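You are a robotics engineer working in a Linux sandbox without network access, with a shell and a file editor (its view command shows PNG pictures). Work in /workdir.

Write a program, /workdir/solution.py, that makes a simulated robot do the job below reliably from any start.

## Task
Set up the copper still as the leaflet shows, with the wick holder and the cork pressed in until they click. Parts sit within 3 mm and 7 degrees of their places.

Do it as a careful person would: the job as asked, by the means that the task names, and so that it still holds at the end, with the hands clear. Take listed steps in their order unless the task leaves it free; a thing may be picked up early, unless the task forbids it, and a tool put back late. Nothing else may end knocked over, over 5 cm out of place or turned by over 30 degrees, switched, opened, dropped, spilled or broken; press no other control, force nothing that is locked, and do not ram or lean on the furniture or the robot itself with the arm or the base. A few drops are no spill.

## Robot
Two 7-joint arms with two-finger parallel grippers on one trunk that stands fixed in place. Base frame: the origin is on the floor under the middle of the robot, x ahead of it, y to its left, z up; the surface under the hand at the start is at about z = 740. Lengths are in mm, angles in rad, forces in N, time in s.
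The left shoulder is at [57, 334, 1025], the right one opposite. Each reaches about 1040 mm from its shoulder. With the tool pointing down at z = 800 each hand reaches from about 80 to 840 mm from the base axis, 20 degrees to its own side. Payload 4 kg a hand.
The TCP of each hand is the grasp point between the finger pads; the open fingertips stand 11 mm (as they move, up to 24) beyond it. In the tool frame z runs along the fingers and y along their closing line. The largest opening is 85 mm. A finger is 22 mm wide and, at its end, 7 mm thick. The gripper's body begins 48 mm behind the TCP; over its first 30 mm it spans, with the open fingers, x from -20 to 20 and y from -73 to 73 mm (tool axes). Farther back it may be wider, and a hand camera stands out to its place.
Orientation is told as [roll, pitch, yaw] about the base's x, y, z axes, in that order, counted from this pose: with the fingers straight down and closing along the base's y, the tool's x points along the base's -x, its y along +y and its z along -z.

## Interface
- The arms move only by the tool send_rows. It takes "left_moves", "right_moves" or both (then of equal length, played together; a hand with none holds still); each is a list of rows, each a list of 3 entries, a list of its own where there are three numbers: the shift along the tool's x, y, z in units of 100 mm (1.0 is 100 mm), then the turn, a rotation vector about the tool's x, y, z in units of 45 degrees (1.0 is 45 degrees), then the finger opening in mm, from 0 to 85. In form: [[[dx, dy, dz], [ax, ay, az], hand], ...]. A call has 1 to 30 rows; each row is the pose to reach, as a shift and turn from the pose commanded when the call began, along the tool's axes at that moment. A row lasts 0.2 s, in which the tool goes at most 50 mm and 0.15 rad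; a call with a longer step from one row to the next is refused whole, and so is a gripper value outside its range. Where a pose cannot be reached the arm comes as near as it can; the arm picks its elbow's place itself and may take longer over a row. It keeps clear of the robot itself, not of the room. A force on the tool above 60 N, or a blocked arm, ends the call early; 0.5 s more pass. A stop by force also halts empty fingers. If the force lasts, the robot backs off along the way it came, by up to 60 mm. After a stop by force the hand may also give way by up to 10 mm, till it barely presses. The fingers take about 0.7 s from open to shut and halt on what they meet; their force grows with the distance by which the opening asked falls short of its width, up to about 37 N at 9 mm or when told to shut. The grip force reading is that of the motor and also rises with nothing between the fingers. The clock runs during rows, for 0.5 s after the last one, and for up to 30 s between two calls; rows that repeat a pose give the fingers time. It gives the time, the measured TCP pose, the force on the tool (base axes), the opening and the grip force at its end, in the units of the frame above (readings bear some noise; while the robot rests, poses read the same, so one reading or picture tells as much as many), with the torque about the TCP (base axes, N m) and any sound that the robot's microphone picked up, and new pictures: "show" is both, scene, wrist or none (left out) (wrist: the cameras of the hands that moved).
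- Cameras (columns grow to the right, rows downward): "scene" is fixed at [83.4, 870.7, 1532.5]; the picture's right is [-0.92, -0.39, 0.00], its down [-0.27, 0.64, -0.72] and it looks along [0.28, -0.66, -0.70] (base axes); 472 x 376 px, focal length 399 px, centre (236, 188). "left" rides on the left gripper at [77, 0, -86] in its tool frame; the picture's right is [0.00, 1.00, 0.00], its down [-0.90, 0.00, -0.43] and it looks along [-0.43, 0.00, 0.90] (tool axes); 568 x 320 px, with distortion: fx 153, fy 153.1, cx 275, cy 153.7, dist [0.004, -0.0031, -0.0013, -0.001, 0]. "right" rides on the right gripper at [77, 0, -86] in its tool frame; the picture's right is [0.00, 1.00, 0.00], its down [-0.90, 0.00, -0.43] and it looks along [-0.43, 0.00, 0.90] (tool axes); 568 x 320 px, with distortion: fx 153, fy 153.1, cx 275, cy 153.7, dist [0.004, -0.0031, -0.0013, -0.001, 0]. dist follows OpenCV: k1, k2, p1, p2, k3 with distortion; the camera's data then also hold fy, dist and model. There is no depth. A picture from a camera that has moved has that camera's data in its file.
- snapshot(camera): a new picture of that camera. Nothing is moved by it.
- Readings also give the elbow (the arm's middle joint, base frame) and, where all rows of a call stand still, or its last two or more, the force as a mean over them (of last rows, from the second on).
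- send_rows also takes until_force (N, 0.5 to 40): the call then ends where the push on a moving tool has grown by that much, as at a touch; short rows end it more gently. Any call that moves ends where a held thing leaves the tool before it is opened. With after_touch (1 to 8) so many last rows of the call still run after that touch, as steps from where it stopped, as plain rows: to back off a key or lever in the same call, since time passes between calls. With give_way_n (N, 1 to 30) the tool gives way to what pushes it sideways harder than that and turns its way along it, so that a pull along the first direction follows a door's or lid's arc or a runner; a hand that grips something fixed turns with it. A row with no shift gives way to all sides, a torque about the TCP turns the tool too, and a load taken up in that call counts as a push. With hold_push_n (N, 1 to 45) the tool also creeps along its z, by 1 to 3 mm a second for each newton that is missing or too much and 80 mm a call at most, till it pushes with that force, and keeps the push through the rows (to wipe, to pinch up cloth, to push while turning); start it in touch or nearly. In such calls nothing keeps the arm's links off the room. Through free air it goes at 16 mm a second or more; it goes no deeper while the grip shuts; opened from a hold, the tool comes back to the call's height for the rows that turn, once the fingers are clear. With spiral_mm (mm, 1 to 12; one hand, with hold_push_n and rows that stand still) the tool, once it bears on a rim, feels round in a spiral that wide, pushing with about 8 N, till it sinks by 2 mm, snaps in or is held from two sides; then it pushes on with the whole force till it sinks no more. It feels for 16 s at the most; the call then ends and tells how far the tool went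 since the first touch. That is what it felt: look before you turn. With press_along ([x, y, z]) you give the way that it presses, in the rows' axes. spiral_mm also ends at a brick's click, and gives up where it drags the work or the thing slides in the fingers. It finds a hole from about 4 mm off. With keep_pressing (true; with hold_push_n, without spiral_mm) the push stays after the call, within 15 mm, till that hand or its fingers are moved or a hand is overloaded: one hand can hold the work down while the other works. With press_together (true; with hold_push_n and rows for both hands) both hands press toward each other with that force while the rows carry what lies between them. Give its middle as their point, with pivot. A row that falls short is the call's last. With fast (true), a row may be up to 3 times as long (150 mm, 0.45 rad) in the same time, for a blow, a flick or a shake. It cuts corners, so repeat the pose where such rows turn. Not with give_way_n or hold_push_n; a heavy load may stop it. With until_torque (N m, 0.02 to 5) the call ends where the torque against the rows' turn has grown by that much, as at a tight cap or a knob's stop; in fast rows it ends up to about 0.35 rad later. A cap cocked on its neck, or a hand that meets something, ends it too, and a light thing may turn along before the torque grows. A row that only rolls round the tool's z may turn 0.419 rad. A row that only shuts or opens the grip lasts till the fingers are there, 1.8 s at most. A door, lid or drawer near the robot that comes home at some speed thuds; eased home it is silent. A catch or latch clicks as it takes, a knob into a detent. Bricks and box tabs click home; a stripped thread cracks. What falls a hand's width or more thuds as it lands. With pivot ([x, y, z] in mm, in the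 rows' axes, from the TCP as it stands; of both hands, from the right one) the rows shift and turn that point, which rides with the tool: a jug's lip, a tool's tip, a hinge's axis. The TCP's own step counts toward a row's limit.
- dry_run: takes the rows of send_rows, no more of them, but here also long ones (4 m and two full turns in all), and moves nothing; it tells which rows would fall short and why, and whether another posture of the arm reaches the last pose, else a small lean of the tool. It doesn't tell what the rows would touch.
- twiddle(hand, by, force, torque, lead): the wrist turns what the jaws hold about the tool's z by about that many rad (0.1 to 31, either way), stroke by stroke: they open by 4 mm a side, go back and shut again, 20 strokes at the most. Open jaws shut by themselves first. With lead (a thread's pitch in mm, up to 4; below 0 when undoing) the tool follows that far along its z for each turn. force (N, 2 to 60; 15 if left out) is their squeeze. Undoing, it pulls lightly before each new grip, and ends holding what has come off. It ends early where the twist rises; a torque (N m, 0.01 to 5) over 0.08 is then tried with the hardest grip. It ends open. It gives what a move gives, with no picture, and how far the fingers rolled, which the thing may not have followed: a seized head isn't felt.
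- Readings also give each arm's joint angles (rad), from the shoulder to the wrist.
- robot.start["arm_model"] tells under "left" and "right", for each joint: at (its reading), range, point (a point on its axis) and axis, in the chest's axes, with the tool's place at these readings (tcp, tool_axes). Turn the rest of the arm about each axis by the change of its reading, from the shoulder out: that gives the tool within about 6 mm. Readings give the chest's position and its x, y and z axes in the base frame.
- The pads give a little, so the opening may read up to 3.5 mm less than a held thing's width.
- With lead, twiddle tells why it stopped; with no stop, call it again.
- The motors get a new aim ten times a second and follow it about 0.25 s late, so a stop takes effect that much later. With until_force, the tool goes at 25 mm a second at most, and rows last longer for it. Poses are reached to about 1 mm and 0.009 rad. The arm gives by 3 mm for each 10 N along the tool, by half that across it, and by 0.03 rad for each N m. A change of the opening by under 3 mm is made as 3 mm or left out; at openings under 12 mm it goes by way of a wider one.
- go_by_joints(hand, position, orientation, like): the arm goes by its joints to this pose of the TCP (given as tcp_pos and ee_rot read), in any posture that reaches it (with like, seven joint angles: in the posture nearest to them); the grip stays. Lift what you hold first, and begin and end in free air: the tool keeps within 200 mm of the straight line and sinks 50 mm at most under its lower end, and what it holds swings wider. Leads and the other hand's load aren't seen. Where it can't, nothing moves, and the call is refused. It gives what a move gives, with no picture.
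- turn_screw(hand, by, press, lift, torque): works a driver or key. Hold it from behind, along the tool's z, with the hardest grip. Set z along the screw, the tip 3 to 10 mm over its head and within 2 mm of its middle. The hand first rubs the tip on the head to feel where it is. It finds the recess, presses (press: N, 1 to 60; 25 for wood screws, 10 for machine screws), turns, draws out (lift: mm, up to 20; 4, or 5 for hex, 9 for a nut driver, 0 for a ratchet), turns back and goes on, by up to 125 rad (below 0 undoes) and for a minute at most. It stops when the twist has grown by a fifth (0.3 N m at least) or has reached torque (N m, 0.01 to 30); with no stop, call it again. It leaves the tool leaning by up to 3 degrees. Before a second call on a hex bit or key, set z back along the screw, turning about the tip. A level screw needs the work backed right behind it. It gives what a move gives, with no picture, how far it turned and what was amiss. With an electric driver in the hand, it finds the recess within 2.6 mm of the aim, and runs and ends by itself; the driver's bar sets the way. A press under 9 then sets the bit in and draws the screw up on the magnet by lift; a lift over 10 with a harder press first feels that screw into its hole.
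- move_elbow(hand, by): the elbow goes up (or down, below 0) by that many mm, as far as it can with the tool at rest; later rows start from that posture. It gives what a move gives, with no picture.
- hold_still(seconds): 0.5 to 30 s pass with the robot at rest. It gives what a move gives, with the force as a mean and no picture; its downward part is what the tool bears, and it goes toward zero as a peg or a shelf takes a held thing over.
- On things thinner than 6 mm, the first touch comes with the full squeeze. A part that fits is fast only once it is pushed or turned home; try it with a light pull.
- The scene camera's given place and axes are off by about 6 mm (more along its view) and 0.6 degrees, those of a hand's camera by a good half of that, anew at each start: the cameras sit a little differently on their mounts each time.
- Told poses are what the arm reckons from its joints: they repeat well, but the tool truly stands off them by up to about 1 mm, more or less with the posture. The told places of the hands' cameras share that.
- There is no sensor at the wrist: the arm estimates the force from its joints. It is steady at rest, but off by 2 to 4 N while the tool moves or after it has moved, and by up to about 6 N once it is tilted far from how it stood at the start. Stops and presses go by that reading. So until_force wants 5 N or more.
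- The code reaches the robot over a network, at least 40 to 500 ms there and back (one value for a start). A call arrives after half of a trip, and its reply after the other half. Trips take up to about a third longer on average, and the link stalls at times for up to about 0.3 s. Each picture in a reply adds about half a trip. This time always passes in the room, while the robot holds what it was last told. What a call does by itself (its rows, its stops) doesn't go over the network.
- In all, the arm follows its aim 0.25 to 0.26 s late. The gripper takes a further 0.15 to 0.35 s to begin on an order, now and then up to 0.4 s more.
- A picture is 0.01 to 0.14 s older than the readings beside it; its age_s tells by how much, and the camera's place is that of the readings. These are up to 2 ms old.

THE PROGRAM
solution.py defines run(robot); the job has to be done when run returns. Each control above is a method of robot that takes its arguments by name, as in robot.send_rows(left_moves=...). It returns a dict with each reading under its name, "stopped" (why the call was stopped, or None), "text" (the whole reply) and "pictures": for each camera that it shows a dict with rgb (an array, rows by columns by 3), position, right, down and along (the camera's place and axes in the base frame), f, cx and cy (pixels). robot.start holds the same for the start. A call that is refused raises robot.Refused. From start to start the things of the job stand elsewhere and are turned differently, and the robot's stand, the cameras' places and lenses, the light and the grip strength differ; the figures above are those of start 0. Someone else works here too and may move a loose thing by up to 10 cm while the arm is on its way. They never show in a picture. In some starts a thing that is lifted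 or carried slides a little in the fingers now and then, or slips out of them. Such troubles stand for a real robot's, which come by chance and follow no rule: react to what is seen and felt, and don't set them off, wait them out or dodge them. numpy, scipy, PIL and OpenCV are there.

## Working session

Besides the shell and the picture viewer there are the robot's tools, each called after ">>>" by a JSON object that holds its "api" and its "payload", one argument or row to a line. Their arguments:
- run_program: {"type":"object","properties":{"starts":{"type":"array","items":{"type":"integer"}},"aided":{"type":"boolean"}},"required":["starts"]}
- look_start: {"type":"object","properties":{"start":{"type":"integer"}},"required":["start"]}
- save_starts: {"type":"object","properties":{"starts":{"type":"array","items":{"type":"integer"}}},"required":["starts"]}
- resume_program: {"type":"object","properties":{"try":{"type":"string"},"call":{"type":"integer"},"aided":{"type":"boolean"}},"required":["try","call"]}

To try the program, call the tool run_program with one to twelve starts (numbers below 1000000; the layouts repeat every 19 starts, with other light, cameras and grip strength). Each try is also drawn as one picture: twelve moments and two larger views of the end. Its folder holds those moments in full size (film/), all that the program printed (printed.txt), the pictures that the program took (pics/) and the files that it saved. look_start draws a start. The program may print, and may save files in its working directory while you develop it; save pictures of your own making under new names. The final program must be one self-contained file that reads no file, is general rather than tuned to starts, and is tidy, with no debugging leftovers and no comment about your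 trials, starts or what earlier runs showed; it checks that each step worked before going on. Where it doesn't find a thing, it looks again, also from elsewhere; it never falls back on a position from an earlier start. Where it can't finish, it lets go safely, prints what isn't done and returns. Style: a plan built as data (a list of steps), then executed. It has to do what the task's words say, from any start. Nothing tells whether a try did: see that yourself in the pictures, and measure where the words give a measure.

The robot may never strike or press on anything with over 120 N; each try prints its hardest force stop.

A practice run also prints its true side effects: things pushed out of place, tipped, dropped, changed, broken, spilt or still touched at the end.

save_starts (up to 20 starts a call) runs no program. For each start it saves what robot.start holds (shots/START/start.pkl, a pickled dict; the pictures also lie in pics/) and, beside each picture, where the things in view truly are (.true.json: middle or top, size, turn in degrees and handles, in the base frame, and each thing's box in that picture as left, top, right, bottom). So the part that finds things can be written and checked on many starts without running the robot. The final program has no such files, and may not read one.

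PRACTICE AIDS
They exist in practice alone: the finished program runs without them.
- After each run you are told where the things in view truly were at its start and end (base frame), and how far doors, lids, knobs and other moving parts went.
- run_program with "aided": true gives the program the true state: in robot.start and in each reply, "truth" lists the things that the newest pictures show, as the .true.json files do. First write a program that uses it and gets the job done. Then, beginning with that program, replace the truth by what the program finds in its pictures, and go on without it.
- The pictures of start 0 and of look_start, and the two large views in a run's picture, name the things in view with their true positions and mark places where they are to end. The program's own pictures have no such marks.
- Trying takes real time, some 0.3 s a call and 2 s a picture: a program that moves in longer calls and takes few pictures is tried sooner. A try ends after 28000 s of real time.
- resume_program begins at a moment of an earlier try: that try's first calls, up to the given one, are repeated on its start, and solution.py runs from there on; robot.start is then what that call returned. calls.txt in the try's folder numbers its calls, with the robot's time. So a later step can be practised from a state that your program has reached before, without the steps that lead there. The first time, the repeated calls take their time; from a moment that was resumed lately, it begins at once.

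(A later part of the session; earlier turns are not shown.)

```bash
cd /workdir && cat o1.txt o2.txt
```

```text
lamp 90 L8 gap 10 wall 254 ok 14s relay34[2.9 18/66 w44] [2.1 0/0 w20]
lamp 134 L9 gap 13 wall 618 ok 33s relay90[3.8 26/39 w44] relay0[3.9 47/43 w44] [2.4 0/0 w20]
lamp 180 L16 gap 61 wall 402 ok 17s relay90[2.2 51/39 w44] relay0[4.1 48/43 w44] [2.4 0/0 w20]
flask 90 L14 gap 12 wall 118 ok 11s relay90[1.1 4/6 w34] relay0[3.4 47/43 w34] [1.1 14/14 w34]
flask 180 L7 gap 35 wall 203 ok 15s relay90[8.3 51/39 w34] relay0[2.1 33/57 w34] [1.5 29/29 w34]
wick holder 90 L7 gap 12 wall 262 ok 16s relay90[2.4 10/10 w18] relay0[5.0 33/57 w18] [4.0 14/14 w18]
wick holder 126 L5 gap 4 wall 510 FAILED 128s there is no way to take the wick holder
wick holder 180 L2 gap 34 wall 275 ok 14s relay90[4.7 65/25 w18] relay0[8.3 33/57 w18] [3.4 14/14 w18]
funnel 62 L16 gap 11 wall 214 ok 6s [3.8 22/43 w34]
funnel 180 L8 gap 48 wall 400 ok 39s relay86[3.9 51/43 w8] [2.2 19/43 w34]
first leg 90 L11 gap 17 wall 623 ok 6s relay90[3.4 18/18 w15] [4.7 33/57 w15]
trivet 90 L9 gap 29 wall 339 FAILED 24s there is no way to take the trivet
tripod 86 L17 gap 13 wall 314 ok 2s relay0[2.5 43/43 w56] [2.0 29/29 w56]
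tripod 180 L0 gap 52 wall 274 FAILED 23s there is no way to take the tripod
tripod -100 L1 gap 8 wall 67 FAILED 14s there is no way to take the tripod
boiler 52 L12 gap 34 wall 325 ok 2s relay0[1.8 23/29 w58] [1.1 0/0 w58]
boiler 78 L0 gap 38 wall 341 ok 2s relay0[2.3 21/57 w58] [1.1 0/0 w58]
boiler 118 L13 gap 21 wall 338 ok 10s relay17[5.1 18/87 w58] [1.4 14/14 w58]
can 90 L15 gap 139 wall 233 ok 2s relay0[2.0 33/57 w58] [0.8 0/0 w58]
can 180 L4 gap 38 wall 132 FAILED 77s there is no way to take the can
sieve 90 L5 gap 89 wall 623 ok 13s relay90[2.5 19/18 w12] relay0[3.6 62/29 w12] [2.9 0/0 w12]
sieve 146 L10 gap 77 wall 463 ok 14s relay52[4.4 46/49 w51] [2.5 0/0 w12]
sieve 180 L16 gap 67 wall 527 ok 16s relay90[4.6 51/39 w51] relay0[3.3 47/43 w12] [2.0 0/0 w12]
coil 90 L12 gap 26 wall 208 ok 5s [2.9 21/72 w18]
coil 180 L18 gap 20 wall 110 ok 15s relay90[2.3 65/25 w42] [2.7 18/72 w18]
column 90 L6 gap 51 wall 607 ok 2s relay0[2.0 33/57 w58] [1.0 14/14 w58]
column 180 L14 gap 164 wall 556 ok 8s relay90[2.5 51/40 w58] relay0[1.9 47/43 w58] [0.8 14/14 w58]
lid 90 L9 gap 69 wall 56 ok 24s relay0[5.1 52/43 w28] [2.5 0/0 w28]
lid 180 L6 gap 45 wall 199 ok 22s relay90[6.0 51/39 w59] relay0[4.2 48/43 w28] [3.3 14/14 w28]
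basket 92 L15 gap 21 wall 587 ok 9s relay0[2.4 35/57 w12] [1.9 0/0 w12]
basket 128 L18 gap 249 wall 555 ok 26s relay17[3.3 42/69 w47] [2.0 0/0 w12]
basket 180 L3 gap 51 wall 564 ok 24s relay92[2.1 51/38 w47] relay0[2.2 35/57 w47] [1.6 0/0 w12]
dome 68 L10 gap 233 wall 600 ok 5s relay0[2.9 40/29 w21] [1.7 14/14 w21]
dome 126 L9 gap 89 wall 597 ok 19s relay68[3.4 26/32 w70] relay0[2.2 39/29 w21] [1.4 0/0 w21]
dome 180 L3 gap 121 wall 328 ok 12s relay68[4.6 51/61 w51] relay0[2.2 39/29 w21] [1.2 0/0 w21]
pipe 90 L9 gap 29 wall 157 ok 6s relay0[11.7 23/71 w10] [1.1 14/14 w10]
pipe 180 L18 gap 11 wall 254 FAILED 148s relay138[10.1 40/44 w10] relay138[9.6 40/44 w10]
pipe -90 L14 gap 11 wall 203 FAILED 34s there is no way to take the pipe
cork 90 L15 gap 45 wall 651 ok 10s relay0[4.3 33/57 w19] [2.4 0/0 w19]
cork 180 L2 gap 11 wall 563 FAILED 98s there is no way to take the cork
```

```bash
cd /workdir; ls; wc -l src/*.py; ps aux | grep python | head; cat o1.txt o2.txt | tail -60
```

```text
__pycache__
all10.sh
all20.sh
all24.sh
cands.pkl
cl.py
dev
e.py
ed.py
ed1.py
fake.py
fixL0.pkl
fixR0.pkl
gfit.py
good_014.py
h.py
hd.py
holds.pkl
kin.py
lay.py
leaf.py
metro.pkl
mk.sh
mt.py
ns.py
nv.py
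o1.txt
o2.txt
old
pics
push.pkl
runs
shots
solution.py
src
src_014
src_015
src_016
src_016b
start0
sv.py
t1.py
t10.py
t11.py
t12.py
t13.py
t14.py
t15.py
t16.py
t2.py
t20.py
t21.py
t22.py
t23.py
t24.py
t25.py
t26.py
t27.py
t28.py
t3.py
t30.py
t31.py
t32.py
t33.py
t34.py
t35.py
t36.py
t37.py
t38.py
t39.py
t4.py
t40.py
t41.py
t42.py
t43.py
t5.py
t50.py
t51.py
t52.py
t53.py
t54.py
t55.py
t56.py
t57.py
t58.py
t59.py
t6.py
t60.py
t61.py
t62.py
t63.py
t64.py
t65.py
t66.py
t7.py
t70.py
t71.py
t72.py
t73.py
t74.py
t8.py
t9.py
tr.py
tri.py
v
vol.pkl
vt.py
    82 src/00_head.py
   156 src/10_shape.py
    87 src/20_models.py
    34 src/25_gripper.py
   181 src/30_camera.py
   281 src/40_find.py
    98 src/45_kit.py
    96 src/50_room.py
   402 src/60_hand.py
   141 src/65_search.py
   210 src/70_survey.py
   224 src/75_grasp.py
    37 src/80_plan.py
   364 src/85_build.py
  2393 total
agent     8984  0.0  0.0   4320  2668 ?        S    00:21   0:00 grep python
lamp 90 L8 gap 10 wall 254 ok 14s relay34[2.9 18/66 w44] [2.1 0/0 w20]
lamp 134 L9 gap 13 wall 618 ok 33s relay90[3.8 26/39 w44] relay0[3.9 47/43 w44] [2.4 0/0 w20]
lamp 180 L16 gap 61 wall 402 ok 17s relay90[2.2 51/39 w44] relay0[4.1 48/43 w44] [2.4 0/0 w20]
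flask 90 L14 gap 12 wall 118 ok 11s relay90[1.1 4/6 w34] relay0[3.4 47/43 w34] [1.1 14/14 w34]
flask 180 L7 gap 35 wall 203 ok 15s relay90[8.3 51/39 w34] relay0[2.1 33/57 w34] [1.5 29/29 w34]
wick holder 90 L7 gap 12 wall 262 ok 16s relay90[2.4 10/10 w18] relay0[5.0 33/57 w18] [4.0 14/14 w18]
wick holder 126 L5 gap 4 wall 510 FAILED 128s there is no way to take the wick holder
wick holder 180 L2 gap 34 wall 275 ok 14s relay90[4.7 65/25 w18] relay0[8.3 33/57 w18] [3.4 14/14 w18]
funnel 62 L16 gap 11 wall 214 ok 6s [3.8 22/43 w34]
funnel 180 L8 gap 48 wall 400 ok 39s relay86[3.9 51/43 w8] [2.2 19/43 w34]
first leg 90 L11 gap 17 wall 623 ok 6s relay90[3.4 18/18 w15] [4.7 33/57 w15]
trivet 90 L9 gap 29 wall 339 FAILED 24s there is no way to take the trivet
tripod 86 L17 gap 13 wall 314 ok 2s relay0[2.5 43/43 w56] [2.0 29/29 w56]
tripod 180 L0 gap 52 wall 274 FAILED 23s there is no way to take the tripod
tripod -100 L1 gap 8 wall 67 FAILED 14s there is no way to take the tripod
boiler 52 L12 gap 34 wall 325 ok 2s relay0[1.8 23/29 w58] [1.1 0/0 w58]
boiler 78 L0 gap 38 wall 341 ok 2s relay0[2.3 21/57 w58] [1.1 0/0 w58]
boiler 118 L13 gap 21 wall 338 ok 10s relay17[5.1 18/87 w58] [1.4 14/14 w58]
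boiler 180 L6 gap 14 wall 271 FAILED 249s there is no way to take the boiler
can 90 L15 gap 139 wall 233 ok 2s relay0[2.0 33/57 w58] [0.8 0/0 w58]
can 180 L4 gap 38 wall 132 FAILED 77s there is no way to take the can
sieve 90 L5 gap 89 wall 623 ok 13s relay90[2.5 19/18 w12] relay0[3.6 62/29 w12] [2.9 0/0 w12]
sieve 146 L10 gap 77 wall 463 ok 14s relay52[4.4 46/49 w51] [2.5 0/0 w12]
sieve 180 L16 gap 67 wall 527 ok 16s relay90[4.6 51/39 w51] relay0[3.3 47/43 w12] [2.0 0/0 w12]
coil 90 L12 gap 26 wall 208 ok 5s [2.9 21/72 w18]
coil 180 L18 gap 20 wall 110 ok 15s relay90[2.3 65/25 w42] [2.7 18/72 w18]
column 90 L6 gap 51 wall 607 ok 2s relay0[2.0 33/57 w58] [1.0 14/14 w58]
column 180 L14 gap 164 wall 556 ok 8s relay90[2.5 51/40 w58] relay0[1.9 47/43 w58] [0.8 14/14 w58]
lid 90 L9 gap 69 wall 56 ok 24s relay0[5.1 52/43 w28] [2.5 0/0 w28]
lid 180 L6 gap 45 wall 199 ok 22s relay90[6.0 51/39 w59] relay0[4.2 48/43 w28] [3.3 14/14 w28]
basket 92 L15 gap 21 wall 587 ok 9s relay0[2.4 35/57 w12] [1.9 0/0 w12]
basket 128 L18 gap 249 wall 555 ok 26s relay17[3.3 42/69 w47] [2.0 0/0 w12]
basket 180 L3 gap 51 wall 564 ok 24s relay92[2.1 51/38 w47] relay0[2.2 35/57 w47] [1.6 0/0 w12]
dome 68 L10 gap 233 wall 600 ok 5s relay0[2.9 40/29 w21] [1.7 14/14 w21]
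dome 126 L9 gap 89 wall 597 ok 19s relay68[3.4 26/32 w70] relay0[2.2 39/29 w21] [1.4 0/0 w21]
dome 180 L3 gap 121 wall 328 ok 12s relay68[4.6 51/61 w51] relay0[2.2 39/29 w21] [1.2 0/0 w21]
pipe 90 L9 gap 29 wall 157 ok 6s relay0[11.7 23/71 w10] [1.1 14/14 w10]
pipe 180 L18 gap 11 wall 254 FAILED 148s relay138[10.1 40/44 w10] relay138[9.6 40/44 w10]
pipe -90 L14 gap 11 wall 203 FAILED 34s there is no way to take the pipe
cork 90 L15 gap 45 wall 651 ok 10s relay0[4.3 33/57 w19] [2.4 0/0 w19]
cork 180 L2 gap 11 wall 563 FAILED 98s there is no way to take the cork
thermometer 60 L16 gap 64 wall 275 ok 3s [2.3 31/29 w29]
thermometer 90 L4 gap 48 wall 325 ok 3s [3.0 18/72 w29]
thermometer 180 L12 gap 135 wall 230 ok 7s relay90[6.6 51/39 w29] [3.3 18/72 w29]
```

```bash
cd /workdir; cat src/00_head.py src/10_shape.py src/20_models.py src/25_gripper.py src/45_kit.py
```

```text
"""Sets up the copper still as its leaflet shows.

Lengths are in mm and angles in rad.  A pose is a 4 x 4 matrix.  The file goes
from shapes, over seeing and moving, to the plan (PLAN) and its execution (run).
"""
import contextlib
import itertools
from dataclasses import dataclass, field, replace
from functools import cached_property, lru_cache, partial
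from operator import itemgetter

import cv2
import numpy as np
from scipy.spatial import cKDTree
from scipy.spatial.transform import Rotation

TABLE = 740.0
UP = np.array([0.0, 0.0, 1.0])
first = itemgetter(0)


# ---------------------------------------------------------------- poses

def unit(v):
    v = np.asarray(v, float)
    return v / np.maximum(np.linalg.norm(v, axis=-1, keepdims=True), 1e-12)


def wrap(angle, period=2 * np.pi):
    return (angle + period / 2) % period - period / 2


def turn(vector):
    return cv2.Rodrigues(np.asarray(vector, float))[0]


def turn_vector(rotation):
    return Rotation.from_matrix(rotation).as_rotvec()


def pose(position=(0, 0, 0), rotation=None, yaw=0.0):
    result = np.eye(4)
    result[:3, :3] = turn(UP * yaw) if rotation is None else rotation
    result[:3, 3] = position
    return result


def inverse(p):
    return pose(-p[:3, :3].T @ p[:3, 3], p[:3, :3].T)


def carry(p, points):
    return np.asarray(points, float) @ p[:3, :3].T + p[:3, 3]


def shifted(p, by):
    return pose(p[:3, 3] + by, p[:3, :3])


def yaw_of(p):
    return np.arctan2(p[1, 0], p[0, 0])


def heading_of(tool):
    """The yaw of a tool, as tool_axes takes it."""
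    return np.arctan2(-tool[0, 1], tool[1, 1])


def tilt_of(p):
    return np.arccos(np.clip(p[2, 2], -1, 1))


def across(axis):
    """Two unit vectors at right angles to the axis and to each other."""
    one = unit(np.cross([0, 1, 0] if abs(axis[1]) < 0.9 else [1, 0, 0], axis))
    return one, np.cross(axis, one)


def tool_axes(yaw, lean=0.0):
    """The tool's axes; with a lean above 0 the fingers point along the yaw."""
    return turn(UP * yaw) @ turn([0, -lean, 0]) @ np.diag([-1.0, 1.0, -1.0])


# ---------------------------------------------------------------- shapes

GREEN, WOOD, COPPER, BRASS, IRON, STEEL, WHITE, BLUE, PURPLE, HOLE = range(10)
SHINY = (COPPER, BRASS, STEEL)


def mirrors_table(rays, normals, up):
    """Where a shiny face with these normals shows the table rather than its own colour."""
    return (rays - 2 * (rays * normals).sum(-1, keepdims=True) * normals) @ up < -0.05


@dataclass
class Lathe:
    """A turned surface: rows (radius, height, material of the face that follows),
    outward along the underside, up the outside and inward over the top."""
    rows: list
    origin: tuple = (0, 0, 0)
    axis: tuple = (0, 0, 1)
    exact: bool = True      # False: only a stand-in for the true surface, with no edges to fit


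@dataclass
class Block:
    low: tuple
    high: tuple
    material: int


def rod(start, end, radius, material):
    along = np.subtract(end, start)
    length = np.linalg.norm(along)
    return Lathe([(radius, 0, material), (radius, length, material)], np.array(start, float), along / length)


def skin(low, high, step):
    """Points on the faces of a box, a step apart at most."""
    ticks = [np.linspace(a, b, int((b - a) / step) + 2) for a, b in zip(low, high)]
    grid = np.stack(np.meshgrid(*ticks), -1).reshape(-1, 3)
    return grid[((grid == low) | (grid == high)).any(1)]


class Shape:
    """Turned surfaces and blocks in a frame of their own."""

    def __init__(self, *pieces):
        self.lathes = [p for p in pieces if isinstance(p, Lathe)]
        self.blocks = [p for p in pieces if isinstance(p, Block)]
        self.wooden = any(block.material == WOOD for block in self.blocks)
        faces = []
        for lathe in self.lathes:
            axis = unit(lathe.axis)
            for (r0, z0, material), (r1, z1, _) in zip(lathe.rows, lathe.rows[1:]):
                faces.append([*(lathe.origin + axis * z0), *axis, r0, r1 - r0, (z1 - z0) or 2e-3, material])
        faces = np.array(faces).reshape(-1, 10)
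        self.base, self.axis = faces[:, :3], faces[:, 3:6]
        self.radius, self.widening, self.rise = faces[:, 6:9].T
        self.materials = np.r_[faces[:, 9], [b.material for b in self.blocks], -1].astype(int)
        self.points = self._surface(3.0)
        self.middle = (self.points.min(0) + self.points.max(0)) / 2
        self.centre = self.points.mean(0)      # of its mass, nearly
        self.reach = np.linalg.norm(self.points - self.middle, axis=1).max()

    def _surface(self, step):
        clouds = []
        for base, axis, r, dr, dz in zip(self.base, self.axis, self.radius, self.widening, self.rise):
            e1, e2 = across(axis)
            for s in np.linspace(0, 1, int(np.hypot(dr, dz) / step) + 2):
                a = np.linspace(0, 2 * np.pi, int(6.3 * (r + s * dr) / step) + 1, endpoint=False)[:, None]
                clouds.append(base + axis * s * dz + (r + s * dr) * (np.cos(a) * e1 + np.sin(a) * e2))
        for block in self.blocks:
            clouds.append(skin(block.low, block.high, max(step, np.linalg.norm(np.subtract(block.high, block.low)) / 55)))
        cloud = np.vstack(clouds)
        return cloud[np.unique(np.round(cloud / (0.7 * step)), axis=0, return_index=True)[1]]

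    def cast(self, eye, rays):
        """Distance to and number of the face that each unit ray meets first (inf and -1 for none)."""
        offset = eye - self.base
        oz, dz = (offset * self.axis).sum(1), rays @ self.axis.T
        slope = self.widening / self.rise
        r0 = self.radius + slope * oz
        a = 1 - dz ** 2 * (1 + slope ** 2)
        b = rays @ offset.T - dz * (oz + slope * r0)
        c = (offset ** 2).sum(1) - oz ** 2 - r0 ** 2
        with np.errstate(all="ignore"):
            root = np.sqrt(b * b - a * c)
            hits = np.full(a.shape, np.inf)
            for t in ((-b - root) / a, (-b + root) / a):
                s = (oz + t * dz) / self.rise
                hits = np.where((s >= 0) & (s <= 1) & (t > 0) & (t < hits), t, hits)
            columns = [hits]
            for block in self.blocks:
                t0, t1 = (block.low - eye) / rays, (block.high - eye) / rays
                enter, leave = np.minimum(t0, t1).max(1), np.maximum(t0, t1).min(1)
                columns.append(np.where((enter <= leave) & (enter > 0), enter, np.inf)[:, None])
        hits = np.hstack(columns)
        distance = hits.min(1)
        return distance, np.where(np.isfinite(distance), hits.argmin(1), -1)

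    def normals(self, points, faces):
        """The outward normals at points on turned faces."""
        faces = np.clip(faces, 0, len(self.base) - 1)
        offsets, axes = points - self.base[faces], self.axis[faces]
        outward = unit(offsets - axes * (offsets * axes).sum(1, keepdims=True))
        return unit(outward * self.rise[faces, None] - axes * self.widening[faces, None])

    def outline(self, eye, up, step):
        """Points on the creases and the contour that face the eye, the lines' ways there,
        and how plainly they show (up to 1)."""
        points, ways, plain = [], [], []

        def line(start, end, how_plain=1.0):
            count = max(1, int(np.linalg.norm(end - start) / step))
            points.append(start + np.outer((np.arange(count) + 0.5) / count, end - start))
            ways.append(np.tile(unit(end - start), (count, 1)))
            plain.append(np.full(count, how_plain))

        for lathe in (lathe for lathe in self.lathes if lathe.exact):
            axis = unit(lathe.axis)
            e1, e2 = across(axis)
            rows = np.array(lathe.rows, float)
            local = np.array([e1, e2, axis]) @ (eye - lathe.origin)
            away, bearing = np.hypot(local[0], local[1]) + 1e-9, np.arctan2(local[1], local[0])
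            run = unit(np.diff(rows[:, :2], axis=0))
            limit = run[:, 1] * rows[:-1, 0] + run[:, 0] * (local[2] - rows[:-1, 1])
            for i, (r, z, material) in enumerate(rows):
                if r > 0.5 and 0 < i < len(run):
                    a = np.linspace(0, 2 * np.pi, max(8, int(6.3 * r / step)), endpoint=False)
                    facing = [run[k, 1] * away * np.cos(a - bearing) > limit[k] for k in (i - 1, i)]
                    crease = run[i - 1] @ run[i] < 0.75 or rows[i - 1, 2] != material
                    shows = (facing[0] | facing[1]) if crease else (facing[0] != facing[1])
                    out = np.outer(np.cos(a[shows]), e1) + np.outer(np.sin(a[shows]), e2)
                    points.append(lathe.origin + axis * z + r * out)
                    ways.append(np.outer(np.cos(a[shows]), e2) - np.outer(np.sin(a[shows]), e1))
                    rays, bright = unit(points[-1] - eye), False
                    for k, seen in zip((i - 1, i), facing):
                        normals = out * run[k, 1] - axis * run[k, 0]
                        dim = mirrors_table(rays, normals, up) if rows[k, 2] in SHINY else normals @ up < 0.2
                        bright = bright | (seen[shows] & ~dim)
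                    plain.append(np.where(bright, 1.0, 0.25))
                if i < len(run) and run[i, 1] > 0 and abs(limit[i]) < run[i, 1] * away:
                    for side in (-1, 1):
                        a = bearing + side * np.arccos(limit[i] / (run[i, 1] * away))
                        out = np.cos(a) * e1 + np.sin(a) * e2
                        line(*(lathe.origin + axis * h + out * q for q, h, _ in rows[i:i + 2]),
                             0.6 if material in SHINY else 1.0)
        for block in self.blocks:
            (x0, y0, _), (x1, y1, top) = block.low, block.high
            corners = np.array([[x0, y0, top], [x1, y0, top], [x1, y1, top], [x0, y1, top]], float)
            for i in range(4):
                line(corners[i - 1], corners[i])
        points, ways, plain = np.vstack(points), np.vstack(ways), np.concatenate(plain)
        distance = np.linalg.norm(points - eye, axis=1)
        shows = self.cast(eye, unit(points - eye))[0] > distance - 1.5
        return points[shows], ways[shows], plain[shows]



# ---------------------------------------------------------------- the kit, as measured

def turned(*rows):
    return Shape(Lathe(list(rows)))


def thirds(radius, x=0.0, z=0.0):
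    return [np.array([x + radius * np.cos(a), radius * np.sin(a), z]) for a in np.radians([90, 210, 330])]


def collar(outer, inner, low, high, material, origin=(0, 0, 0), chamfer=0.0):
    bore = [(inner + chamfer, high, material), (inner, high - chamfer, HOLE)] if chamfer else [(inner, high, material)]
    return Lathe([(outer, low, material), (outer, high, material), *bore, (inner, low, HOLE)], origin)


def drilled(x, radius, z):
    return Lathe([(radius + 1, z + 0.1, WOOD), (radius, z + 0.1, HOLE), (0, z + 0.1, HOLE)], (x, 0, 0))


def joined(*placed):
    """One shape out of pairs of a shape and where its origin lies."""
    return Shape(*[replace(lathe, origin=np.add(lathe.origin, at)) for shape, at in placed for lathe in shape.lathes],
                 *[Block(np.add(block.low, at), np.add(block.high, at), block.material)
                   for shape, at in placed for block in shape.blocks])


BOILER_X, COOLER_X = -62.0, 72.0
BOARD = Shape(
    Block((-134.2, -69.35, 0), (134.2, 69.35, 17.7), WOOD),
    collar(25.7, 23.4, 18, 21.5, BRASS, (BOILER_X, 0, 0)),
    collar(20.8, 18.4, 18, 21.5, BRASS, (COOLER_X, 0, 0)),
    *[collar(9, 5, 18, 32, BRASS, at, 1.5) for at in thirds(52, BOILER_X)],
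    *[collar(8.2, 4.6, 18, 26, BRASS, at, 1.5) for at in thirds(38, COOLER_X)])
LEG_RACK = Shape(Block((-66.5, -17, 0), (253.5, 17, 26), WOOD),
                 *[drilled(x, r, 26) for x, r in ((93, 6.6), (140, 6.6), (187, 2.6), (234, 4.8))])
PIPE_RACK = Shape(Block((-89.3, -26, 0), (155, 26, 30.5), WOOD), drilled(127, 4.5, 30.5),
                  Lathe([(10, 30.5, WOOD), (10, 54, WOOD)], (-67, 0, 0), exact=False))
LEAFLET = Shape(Block((0, -210, -220), (302, 210, 0), STEEL))
LEAFLET_FOOT = Shape(Block((0, -210, -1), (110, 210, 0), STEEL))
LEAFLET_REST = pose((0, 0, 10), turn([0, -1.04, 0]))

LAMP = turned((0, 0, BRASS), (22, 0, BRASS), (22, 13, BRASS), (20.5, 16, BRASS), (10.2, 19, BRASS),
              (10.2, 27, BRASS), (7, 27, HOLE), (7, 18, HOLE), (0, 18, HOLE))
FLASK = turned((0, 0, BLUE), (17, 0, BLUE), (17, 32, BLUE), (15, 36, BLUE), (9, 42, BLUE), (9, 50, BLUE),
               (5.4, 50, HOLE), (5.4, 30, HOLE), (0, 30, HOLE))
WICK = turned((0, 0, BRASS), (5.3, 0, BRASS), (6.3, 1, BRASS), (6.3, 8, BRASS), (9, 8, BRASS), (9, 18, BRASS),
              (3.9, 18, STEEL), (3.9, 25, STEEL), (0, 25, STEEL))
FUNNEL = turned((0, 0, STEEL), (4, 0, STEEL), (4, 12, STEEL), (8, 12, STEEL), (17, 24, STEEL), (17, 33, STEEL),
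                (15, 33, STEEL), (15, 26, STEEL), (9, 17, STEEL), (0, 13, STEEL))
LEG = turned((0, 0, IRON), (4.5, 0, IRON), (4.5, 12, IRON), (7.4, 12, IRON), (7.4, 52, IRON), (4.5, 52, IRON),
             (4.5, 62.8, IRON), (3.3, 64, IRON), (0, 64, IRON))
TRIVET = Shape(collar(44.7, 40, 0, 11.7, IRON), *[collar(9.5, 5.4, 0, 11.7, IRON, at) for at in thirds(52)])
TRIPOD = Shape(
    Lathe([(20.2, 81, IRON), (28.2, 81, IRON), (28.2, 92, IRON), (20.2, 92, IRON), (20.2, 81, IRON)]),
    *[rod(a, b, 3.8, IRON) for foot, knee, hip in zip(thirds(38), thirds(38, z=20), thirds(27, z=83))
      for a, b in ((foot, knee), (knee, hip))])
BOILER = turned((0, 0, COPPER), (38, 0, COPPER), (38, 7, COPPER), (43.5, 7, COPPER), (46.6, 15, COPPER),
                (48.5, 23, COPPER), (49, 31, COPPER), (45.2, 39, COPPER), (39.3, 46, COPPER), (29, 53, BRASS),
                (29, 69, BRASS), (27, 69, BRASS), (26.8, 55.2, BRASS), (22.9, 55.2, COPPER), (0, 55, COPPER))
CAN = turned((0, 0, COPPER), (20, 0, COPPER), (20, 8, COPPER), (29.3, 8, COPPER), (29.3, 86, BRASS),
             (29.3, 94, BRASS), (26.9, 94, COPPER), (26.9, 10, COPPER), (0, 10, COPPER))
SIEVE = turned((0, 0, STEEL), (25.3, 0, STEEL), (25.3, 4, STEEL), (6, 4, STEEL), (6, 17, STEEL), (0, 17, STEEL))
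COIL = Shape(
    Lathe([(0, 0, BRASS), (3.5, 0, BRASS), (3.5, 22.5, BRASS), (10.5, 22.5, BRASS), (10.5, 25.5, BRASS), (0, 25.5, BRASS)]),
    Lathe([(0, 29, COPPER), (20.5, 32, COPPER), (20.5, 89, COPPER), (8, 92, COPPER)], exact=False),
    Lathe([(8.9, 92, BRASS), (8.9, 126, BRASS), (6, 126, HOLE), (6, 116, HOLE), (0, 116, HOLE)]))
COLUMN = turned((19.6, 0, BRASS), (25.5, 0, BRASS), (25.5, 10, BRASS), (29, 10, COPPER), (29, 56, COPPER),
                (27, 56, COPPER), (27, 18, COPPER), (19.6, 18, HOLE), (19.6, 0, HOLE))
LID = turned((9.4, 0, BRASS), (25.5, 0, BRASS), (25.5, 6, BRASS), (29.5, 6, BRASS), (29.5, 8.5, BRASS),
             (13.8, 8.5, BRASS), (13.8, 19.5, BRASS), (9.4, 19.5, HOLE), (9.4, 0, HOLE))
BASKET = turned((0, 0, STEEL), (23.5, 0, HOLE), (22.8, 25, PURPLE), (5.8, 25, HOLE), (5.8, 46, STEEL), (0, 46, STEEL))
DOME = turned((0, 40, COPPER), (23.2, 12, COPPER), (23.2, 0, BRASS), (25.5, 0, BRASS), (25.5, 10, BRASS), (29, 10, COPPER), (33.1, 18, COPPER),
              (35, 24, COPPER), (32.3, 30, COPPER), (28, 36, COPPER), (10.4, 46.9, BRASS), (10.4, 60, BRASS),
              (6.6, 60, HOLE), (6.6, 48, HOLE), (0, 48, HOLE))
PIPE_RUN = [(-58, 0, 41.5), (-7.3, 0, 48.8), (57.5, 0, 43.4), (67, 0, 35.2), (67, 0, 18)]
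PIPE_HEAD = Shape(
    Lathe([(0, 22, BRASS), (5.5, 22, BRASS), (5.5, 32, BRASS), (10.2, 32, BRASS), (10.2, 58, BRASS),
           (6.3, 58, HOLE), (6.3, 49, HOLE), (0, 49, HOLE)], (-67, 0, 0)))
PIPE = Shape(
    *PIPE_HEAD.lathes,
    *[rod(a, b, 5, COPPER) for a, b in zip(PIPE_RUN, PIPE_RUN[1:])],
    Lathe([(0, 0, BRASS), (4.2, 0, BRASS), (4.2, 9, BRASS), (8.5, 9, BRASS), (8.5, 18, BRASS), (0, 18, BRASS)], (67, 0, 0)))
CORK = turned((0, 0, WOOD), (5.2, 0, WOOD), (6.2, 1, WOOD), (6.2, 9, WOOD), (9.4, 9, WOOD), (9.4, 22, WOOD),
              (3.8, 22, WOOD), (2.5, 20.5, HOLE), (0, 20.5, HOLE))
THERMOMETER = turned((0, 0, STEEL), (2, 0, STEEL), (2, 22, STEEL), (14.7, 22, STEEL), (14.7, 32, WHITE), (0, 32, WHITE))


# ---------------------------------------------------------------- the gripper

CAMERA_AT = np.array([77.0, 0.0, -86.0])
PAD = 11.0      # half the width of a finger


def fingertip(gap):
    """How far the fingertips stand beyond the TCP at this opening."""
    return np.sqrt(57.15 ** 2 - (gap / 2 - 4.9) ** 2) - 32


def finger_boxes(gap):
    """Boxes (low and high corner, in the tool's frame) round the fingers and their links."""
    g, t = gap / 2, fingertip(gap)
    one = np.array([[(-PAD, g, t - 20), (PAD, g + 7.5, t)],
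                    [(-PAD, g, t - 38), (PAD, g + 13, t - 20)],
                    [(-19.5, g + 1, t - 46), (19.5, g + 24, t - 36)],
                    [(-19.5, max(g - 12, 0), t - 58), (19.5, g + 32, t - 46)],
                    [(-19.5, 0, -95), (19.5, max(g + 32, 62), t - 58)]])
    other = one * [1, -1, 1]
    other[:, :, 1] = other[:, ::-1, 1]
    return np.vstack([one, other])


HAND_BOXES = np.array([[(-38, -43, -150), (38, 43, -64)],       # the gripper's body
                       [(-54, -20, -128), (-38, 20, -78)],      # its plug
                       [(38, -22, -128), (102, 22, -76)],       # its camera
                       [(-46, -48, -190), (90, 48, -140)]])     # the wrist's flange


def corners(boxes):
    return boxes[:, list(itertools.product((0, 1), repeat=3)), [0, 1, 2]]


# ---------------------------------------------------------------- the parts

def tipped(shape, tilt, roll=0.0):
    """The pose of a shape that touches a flat top and is turned about x by a tilt, then about y by a roll."""
    rotation = turn([0, roll, 0]) @ turn([tilt, 0, 0])
    return pose(-UP * (shape.points @ rotation[2]).min(), rotation)


def resting_tilts(shape):
    """The tilts at which a shape can rest on a flat top, from 0 on, and the one from which it falls back to 0."""
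    points, middle = shape.points[:, 1:], shape.centre[1:]
    is_round = len(shape.lathes) == 1 or shape is COIL
    if is_round:
        profile = np.c_[np.hypot(*shape.points[:, :2].T), points[:, 1]]
        points, middle = np.vstack([profile, profile * (-1, 1)]), middle * (0, 1)
    tilts = np.radians(np.arange(0, 360, 2))
    heights = ((middle - points) @ [np.sin(tilts), np.cos(tilts)]).max(0)
    rests = (np.roll(heights, 1) > heights) & (heights <= np.roll(heights, -1)) & ((tilts < 3.15) | (not is_round))
    return tilts[rests], tilts[np.argmax(np.diff(heights) < 0)]


@dataclass(frozen=True)
class Grip:
    """A line on a part along which the pads can take it, the part's width there, and how much of the line
    they have to touch.  The fingers come along the part's -z and close along its y, or else along these axes
    turned by a rotation vector.  leans: they may also come at a slant about the line that they close along."""
    width: float
    start: tuple
    end: tuple
    turned: tuple = (0, 0, 0)
    leans: bool = True
    least: float = 5.0


def round_grip(width, low, high, least=5.0):
    return Grip(width, (0, 0, low), (0, 0, high), least=least)


def flat_grip(low, high, inner, outer):
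    """On two faces that are square to the part's axis."""
    return Grip(high - low, (0, -inner, (low + high) / 2), (0, -outer, (low + high) / 2), (np.pi / 2, 0, 0), False)


LEANS = ((-0.6, 0), (-0.3, 0), (0.3, 0), (0.6, 0), (0, -0.25), (0, 0.25))      # of a part that leans on something


class Kind:
    """A sort of part.  period: the turn about its own axis after which it looks the same (0 for any).
    topples: it is as likely to lie as to stand.  reversible: it is the same upside down."""

    def __init__(self, shape, *grips, period=0.0, topples=False, reversible=False):
        tilts, self.brink = resting_tilts(shape)
        self.shape, self.grips, self.period, self.stands = shape, grips, period, self.brink > 0.28
        tilts = tilts[(tilts < 1.6) | (not reversible)]
        self.rests = [tipped(shape, tilt) for tilt in tilts]
        self.leanings = [tipped(shape, tilt + more, roll) for tilt in tilts for more, roll in LEANS[:6 if period else 4]
                         if period or 0 < tilt + more < np.pi]
        self.usual = [rest for rest in self.rests if tilt_of(rest) < (1.7 if topples else 0.1)]

    def period_at(self, rest):
        return self.period if abs(rest[2, 2]) > 0.99 else WHOLE


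THIRD, WHOLE = 2 * np.pi / 3, 2 * np.pi
LEGS = ["first leg", "second leg", "third leg"]
RACKS = {"leg rack": (LEG_RACK, {name: (x, 0, 14) for name, x in zip(LEGS, (-47, 0, 47))}),
         "pipe rack": (PIPE_RACK, {"pipe": (0, 0, 21)})}
KINDS = {
    "boiler": Kind(BOILER, round_grip(58, 53, 69), round_grip(76, 0, 7)),
    "dome": Kind(DOME, round_grip(20.8, 47, 60), round_grip(51, 0, 10), round_grip(70, 22, 26, 3)),
    "can": Kind(CAN, round_grip(58.4, 8, 94)),
    "column": Kind(COLUMN, round_grip(58, 10, 56)),
    "trivet": Kind(TRIVET, Grip(6.2, (0, -41.6, 0), (0, -41.6, 11.7)), period=THIRD, reversible=True),
    "tripod": Kind(TRIPOD, Grip(56.4, (0, 0, 81), (0, 0, 92), (0, 0, np.pi / 2)), period=THIRD),
    "basket": Kind(BASKET, round_grip(12, 25, 46), round_grip(46.6, 0, 25)),
    "flask": Kind(FLASK, round_grip(34, 0, 32), round_grip(18, 42, 50)),
    "lid": Kind(LID, round_grip(27.6, 8.5, 19.5), round_grip(51, 0, 6), round_grip(59, 6, 8.5, 2)),
    "lamp": Kind(LAMP, round_grip(44, 0, 13), round_grip(20.4, 19, 27)),
    "sieve": Kind(SIEVE, round_grip(12, 4, 17), round_grip(50.6, 0, 4, 3)),
    "coil": Kind(COIL, round_grip(17.8, 93, 121, 20), round_grip(42, 48, 78, 18), topples=True),
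    "funnel": Kind(FUNNEL, round_grip(34, 24, 33), round_grip(8, 0, 12), topples=True),
    "thermometer": Kind(THERMOMETER, round_grip(29.4, 22, 32), flat_grip(22, 32, 3, 14.7), topples=True),
    "wick holder": Kind(WICK, round_grip(18, 8, 18), flat_grip(0, 25, -3.9, 3.9), topples=True),
    "cork": Kind(CORK, round_grip(18.8, 9, 22), flat_grip(0, 22, -5.2, 5.2), topples=True)}
LOOSE = list(KINDS)
KINDS.update(dict.fromkeys(LEGS, Kind(LEG, round_grip(14.8, 12, 52), reversible=True)),
             pipe=Kind(PIPE, *[Grip(10, (-24, 0, 46.4), (0, 0, 48.2), (roll, 0, 0)) for roll in (0, -0.3, 0.3)],
                       *[Grip(10, (-2, 0, 48.4), (24, 0, 46.2), tuple(turn_vector(turn([0, 0.083, 0]) @ turn([roll, 0, 0]))))
                         for roll in (-1.55, -1.25, 1.25, 1.55)], period=WHOLE))


def racked(name, gone=()):
    """A rack with the parts that stand in it, taken as one thing."""
    rack, parts = RACKS[name]
    return Kind(joined((rack, (0, 0, 0)), *[(KINDS[part].shape, at) for part, at in parts.items() if part not in gone]),
                period=WHOLE)
```

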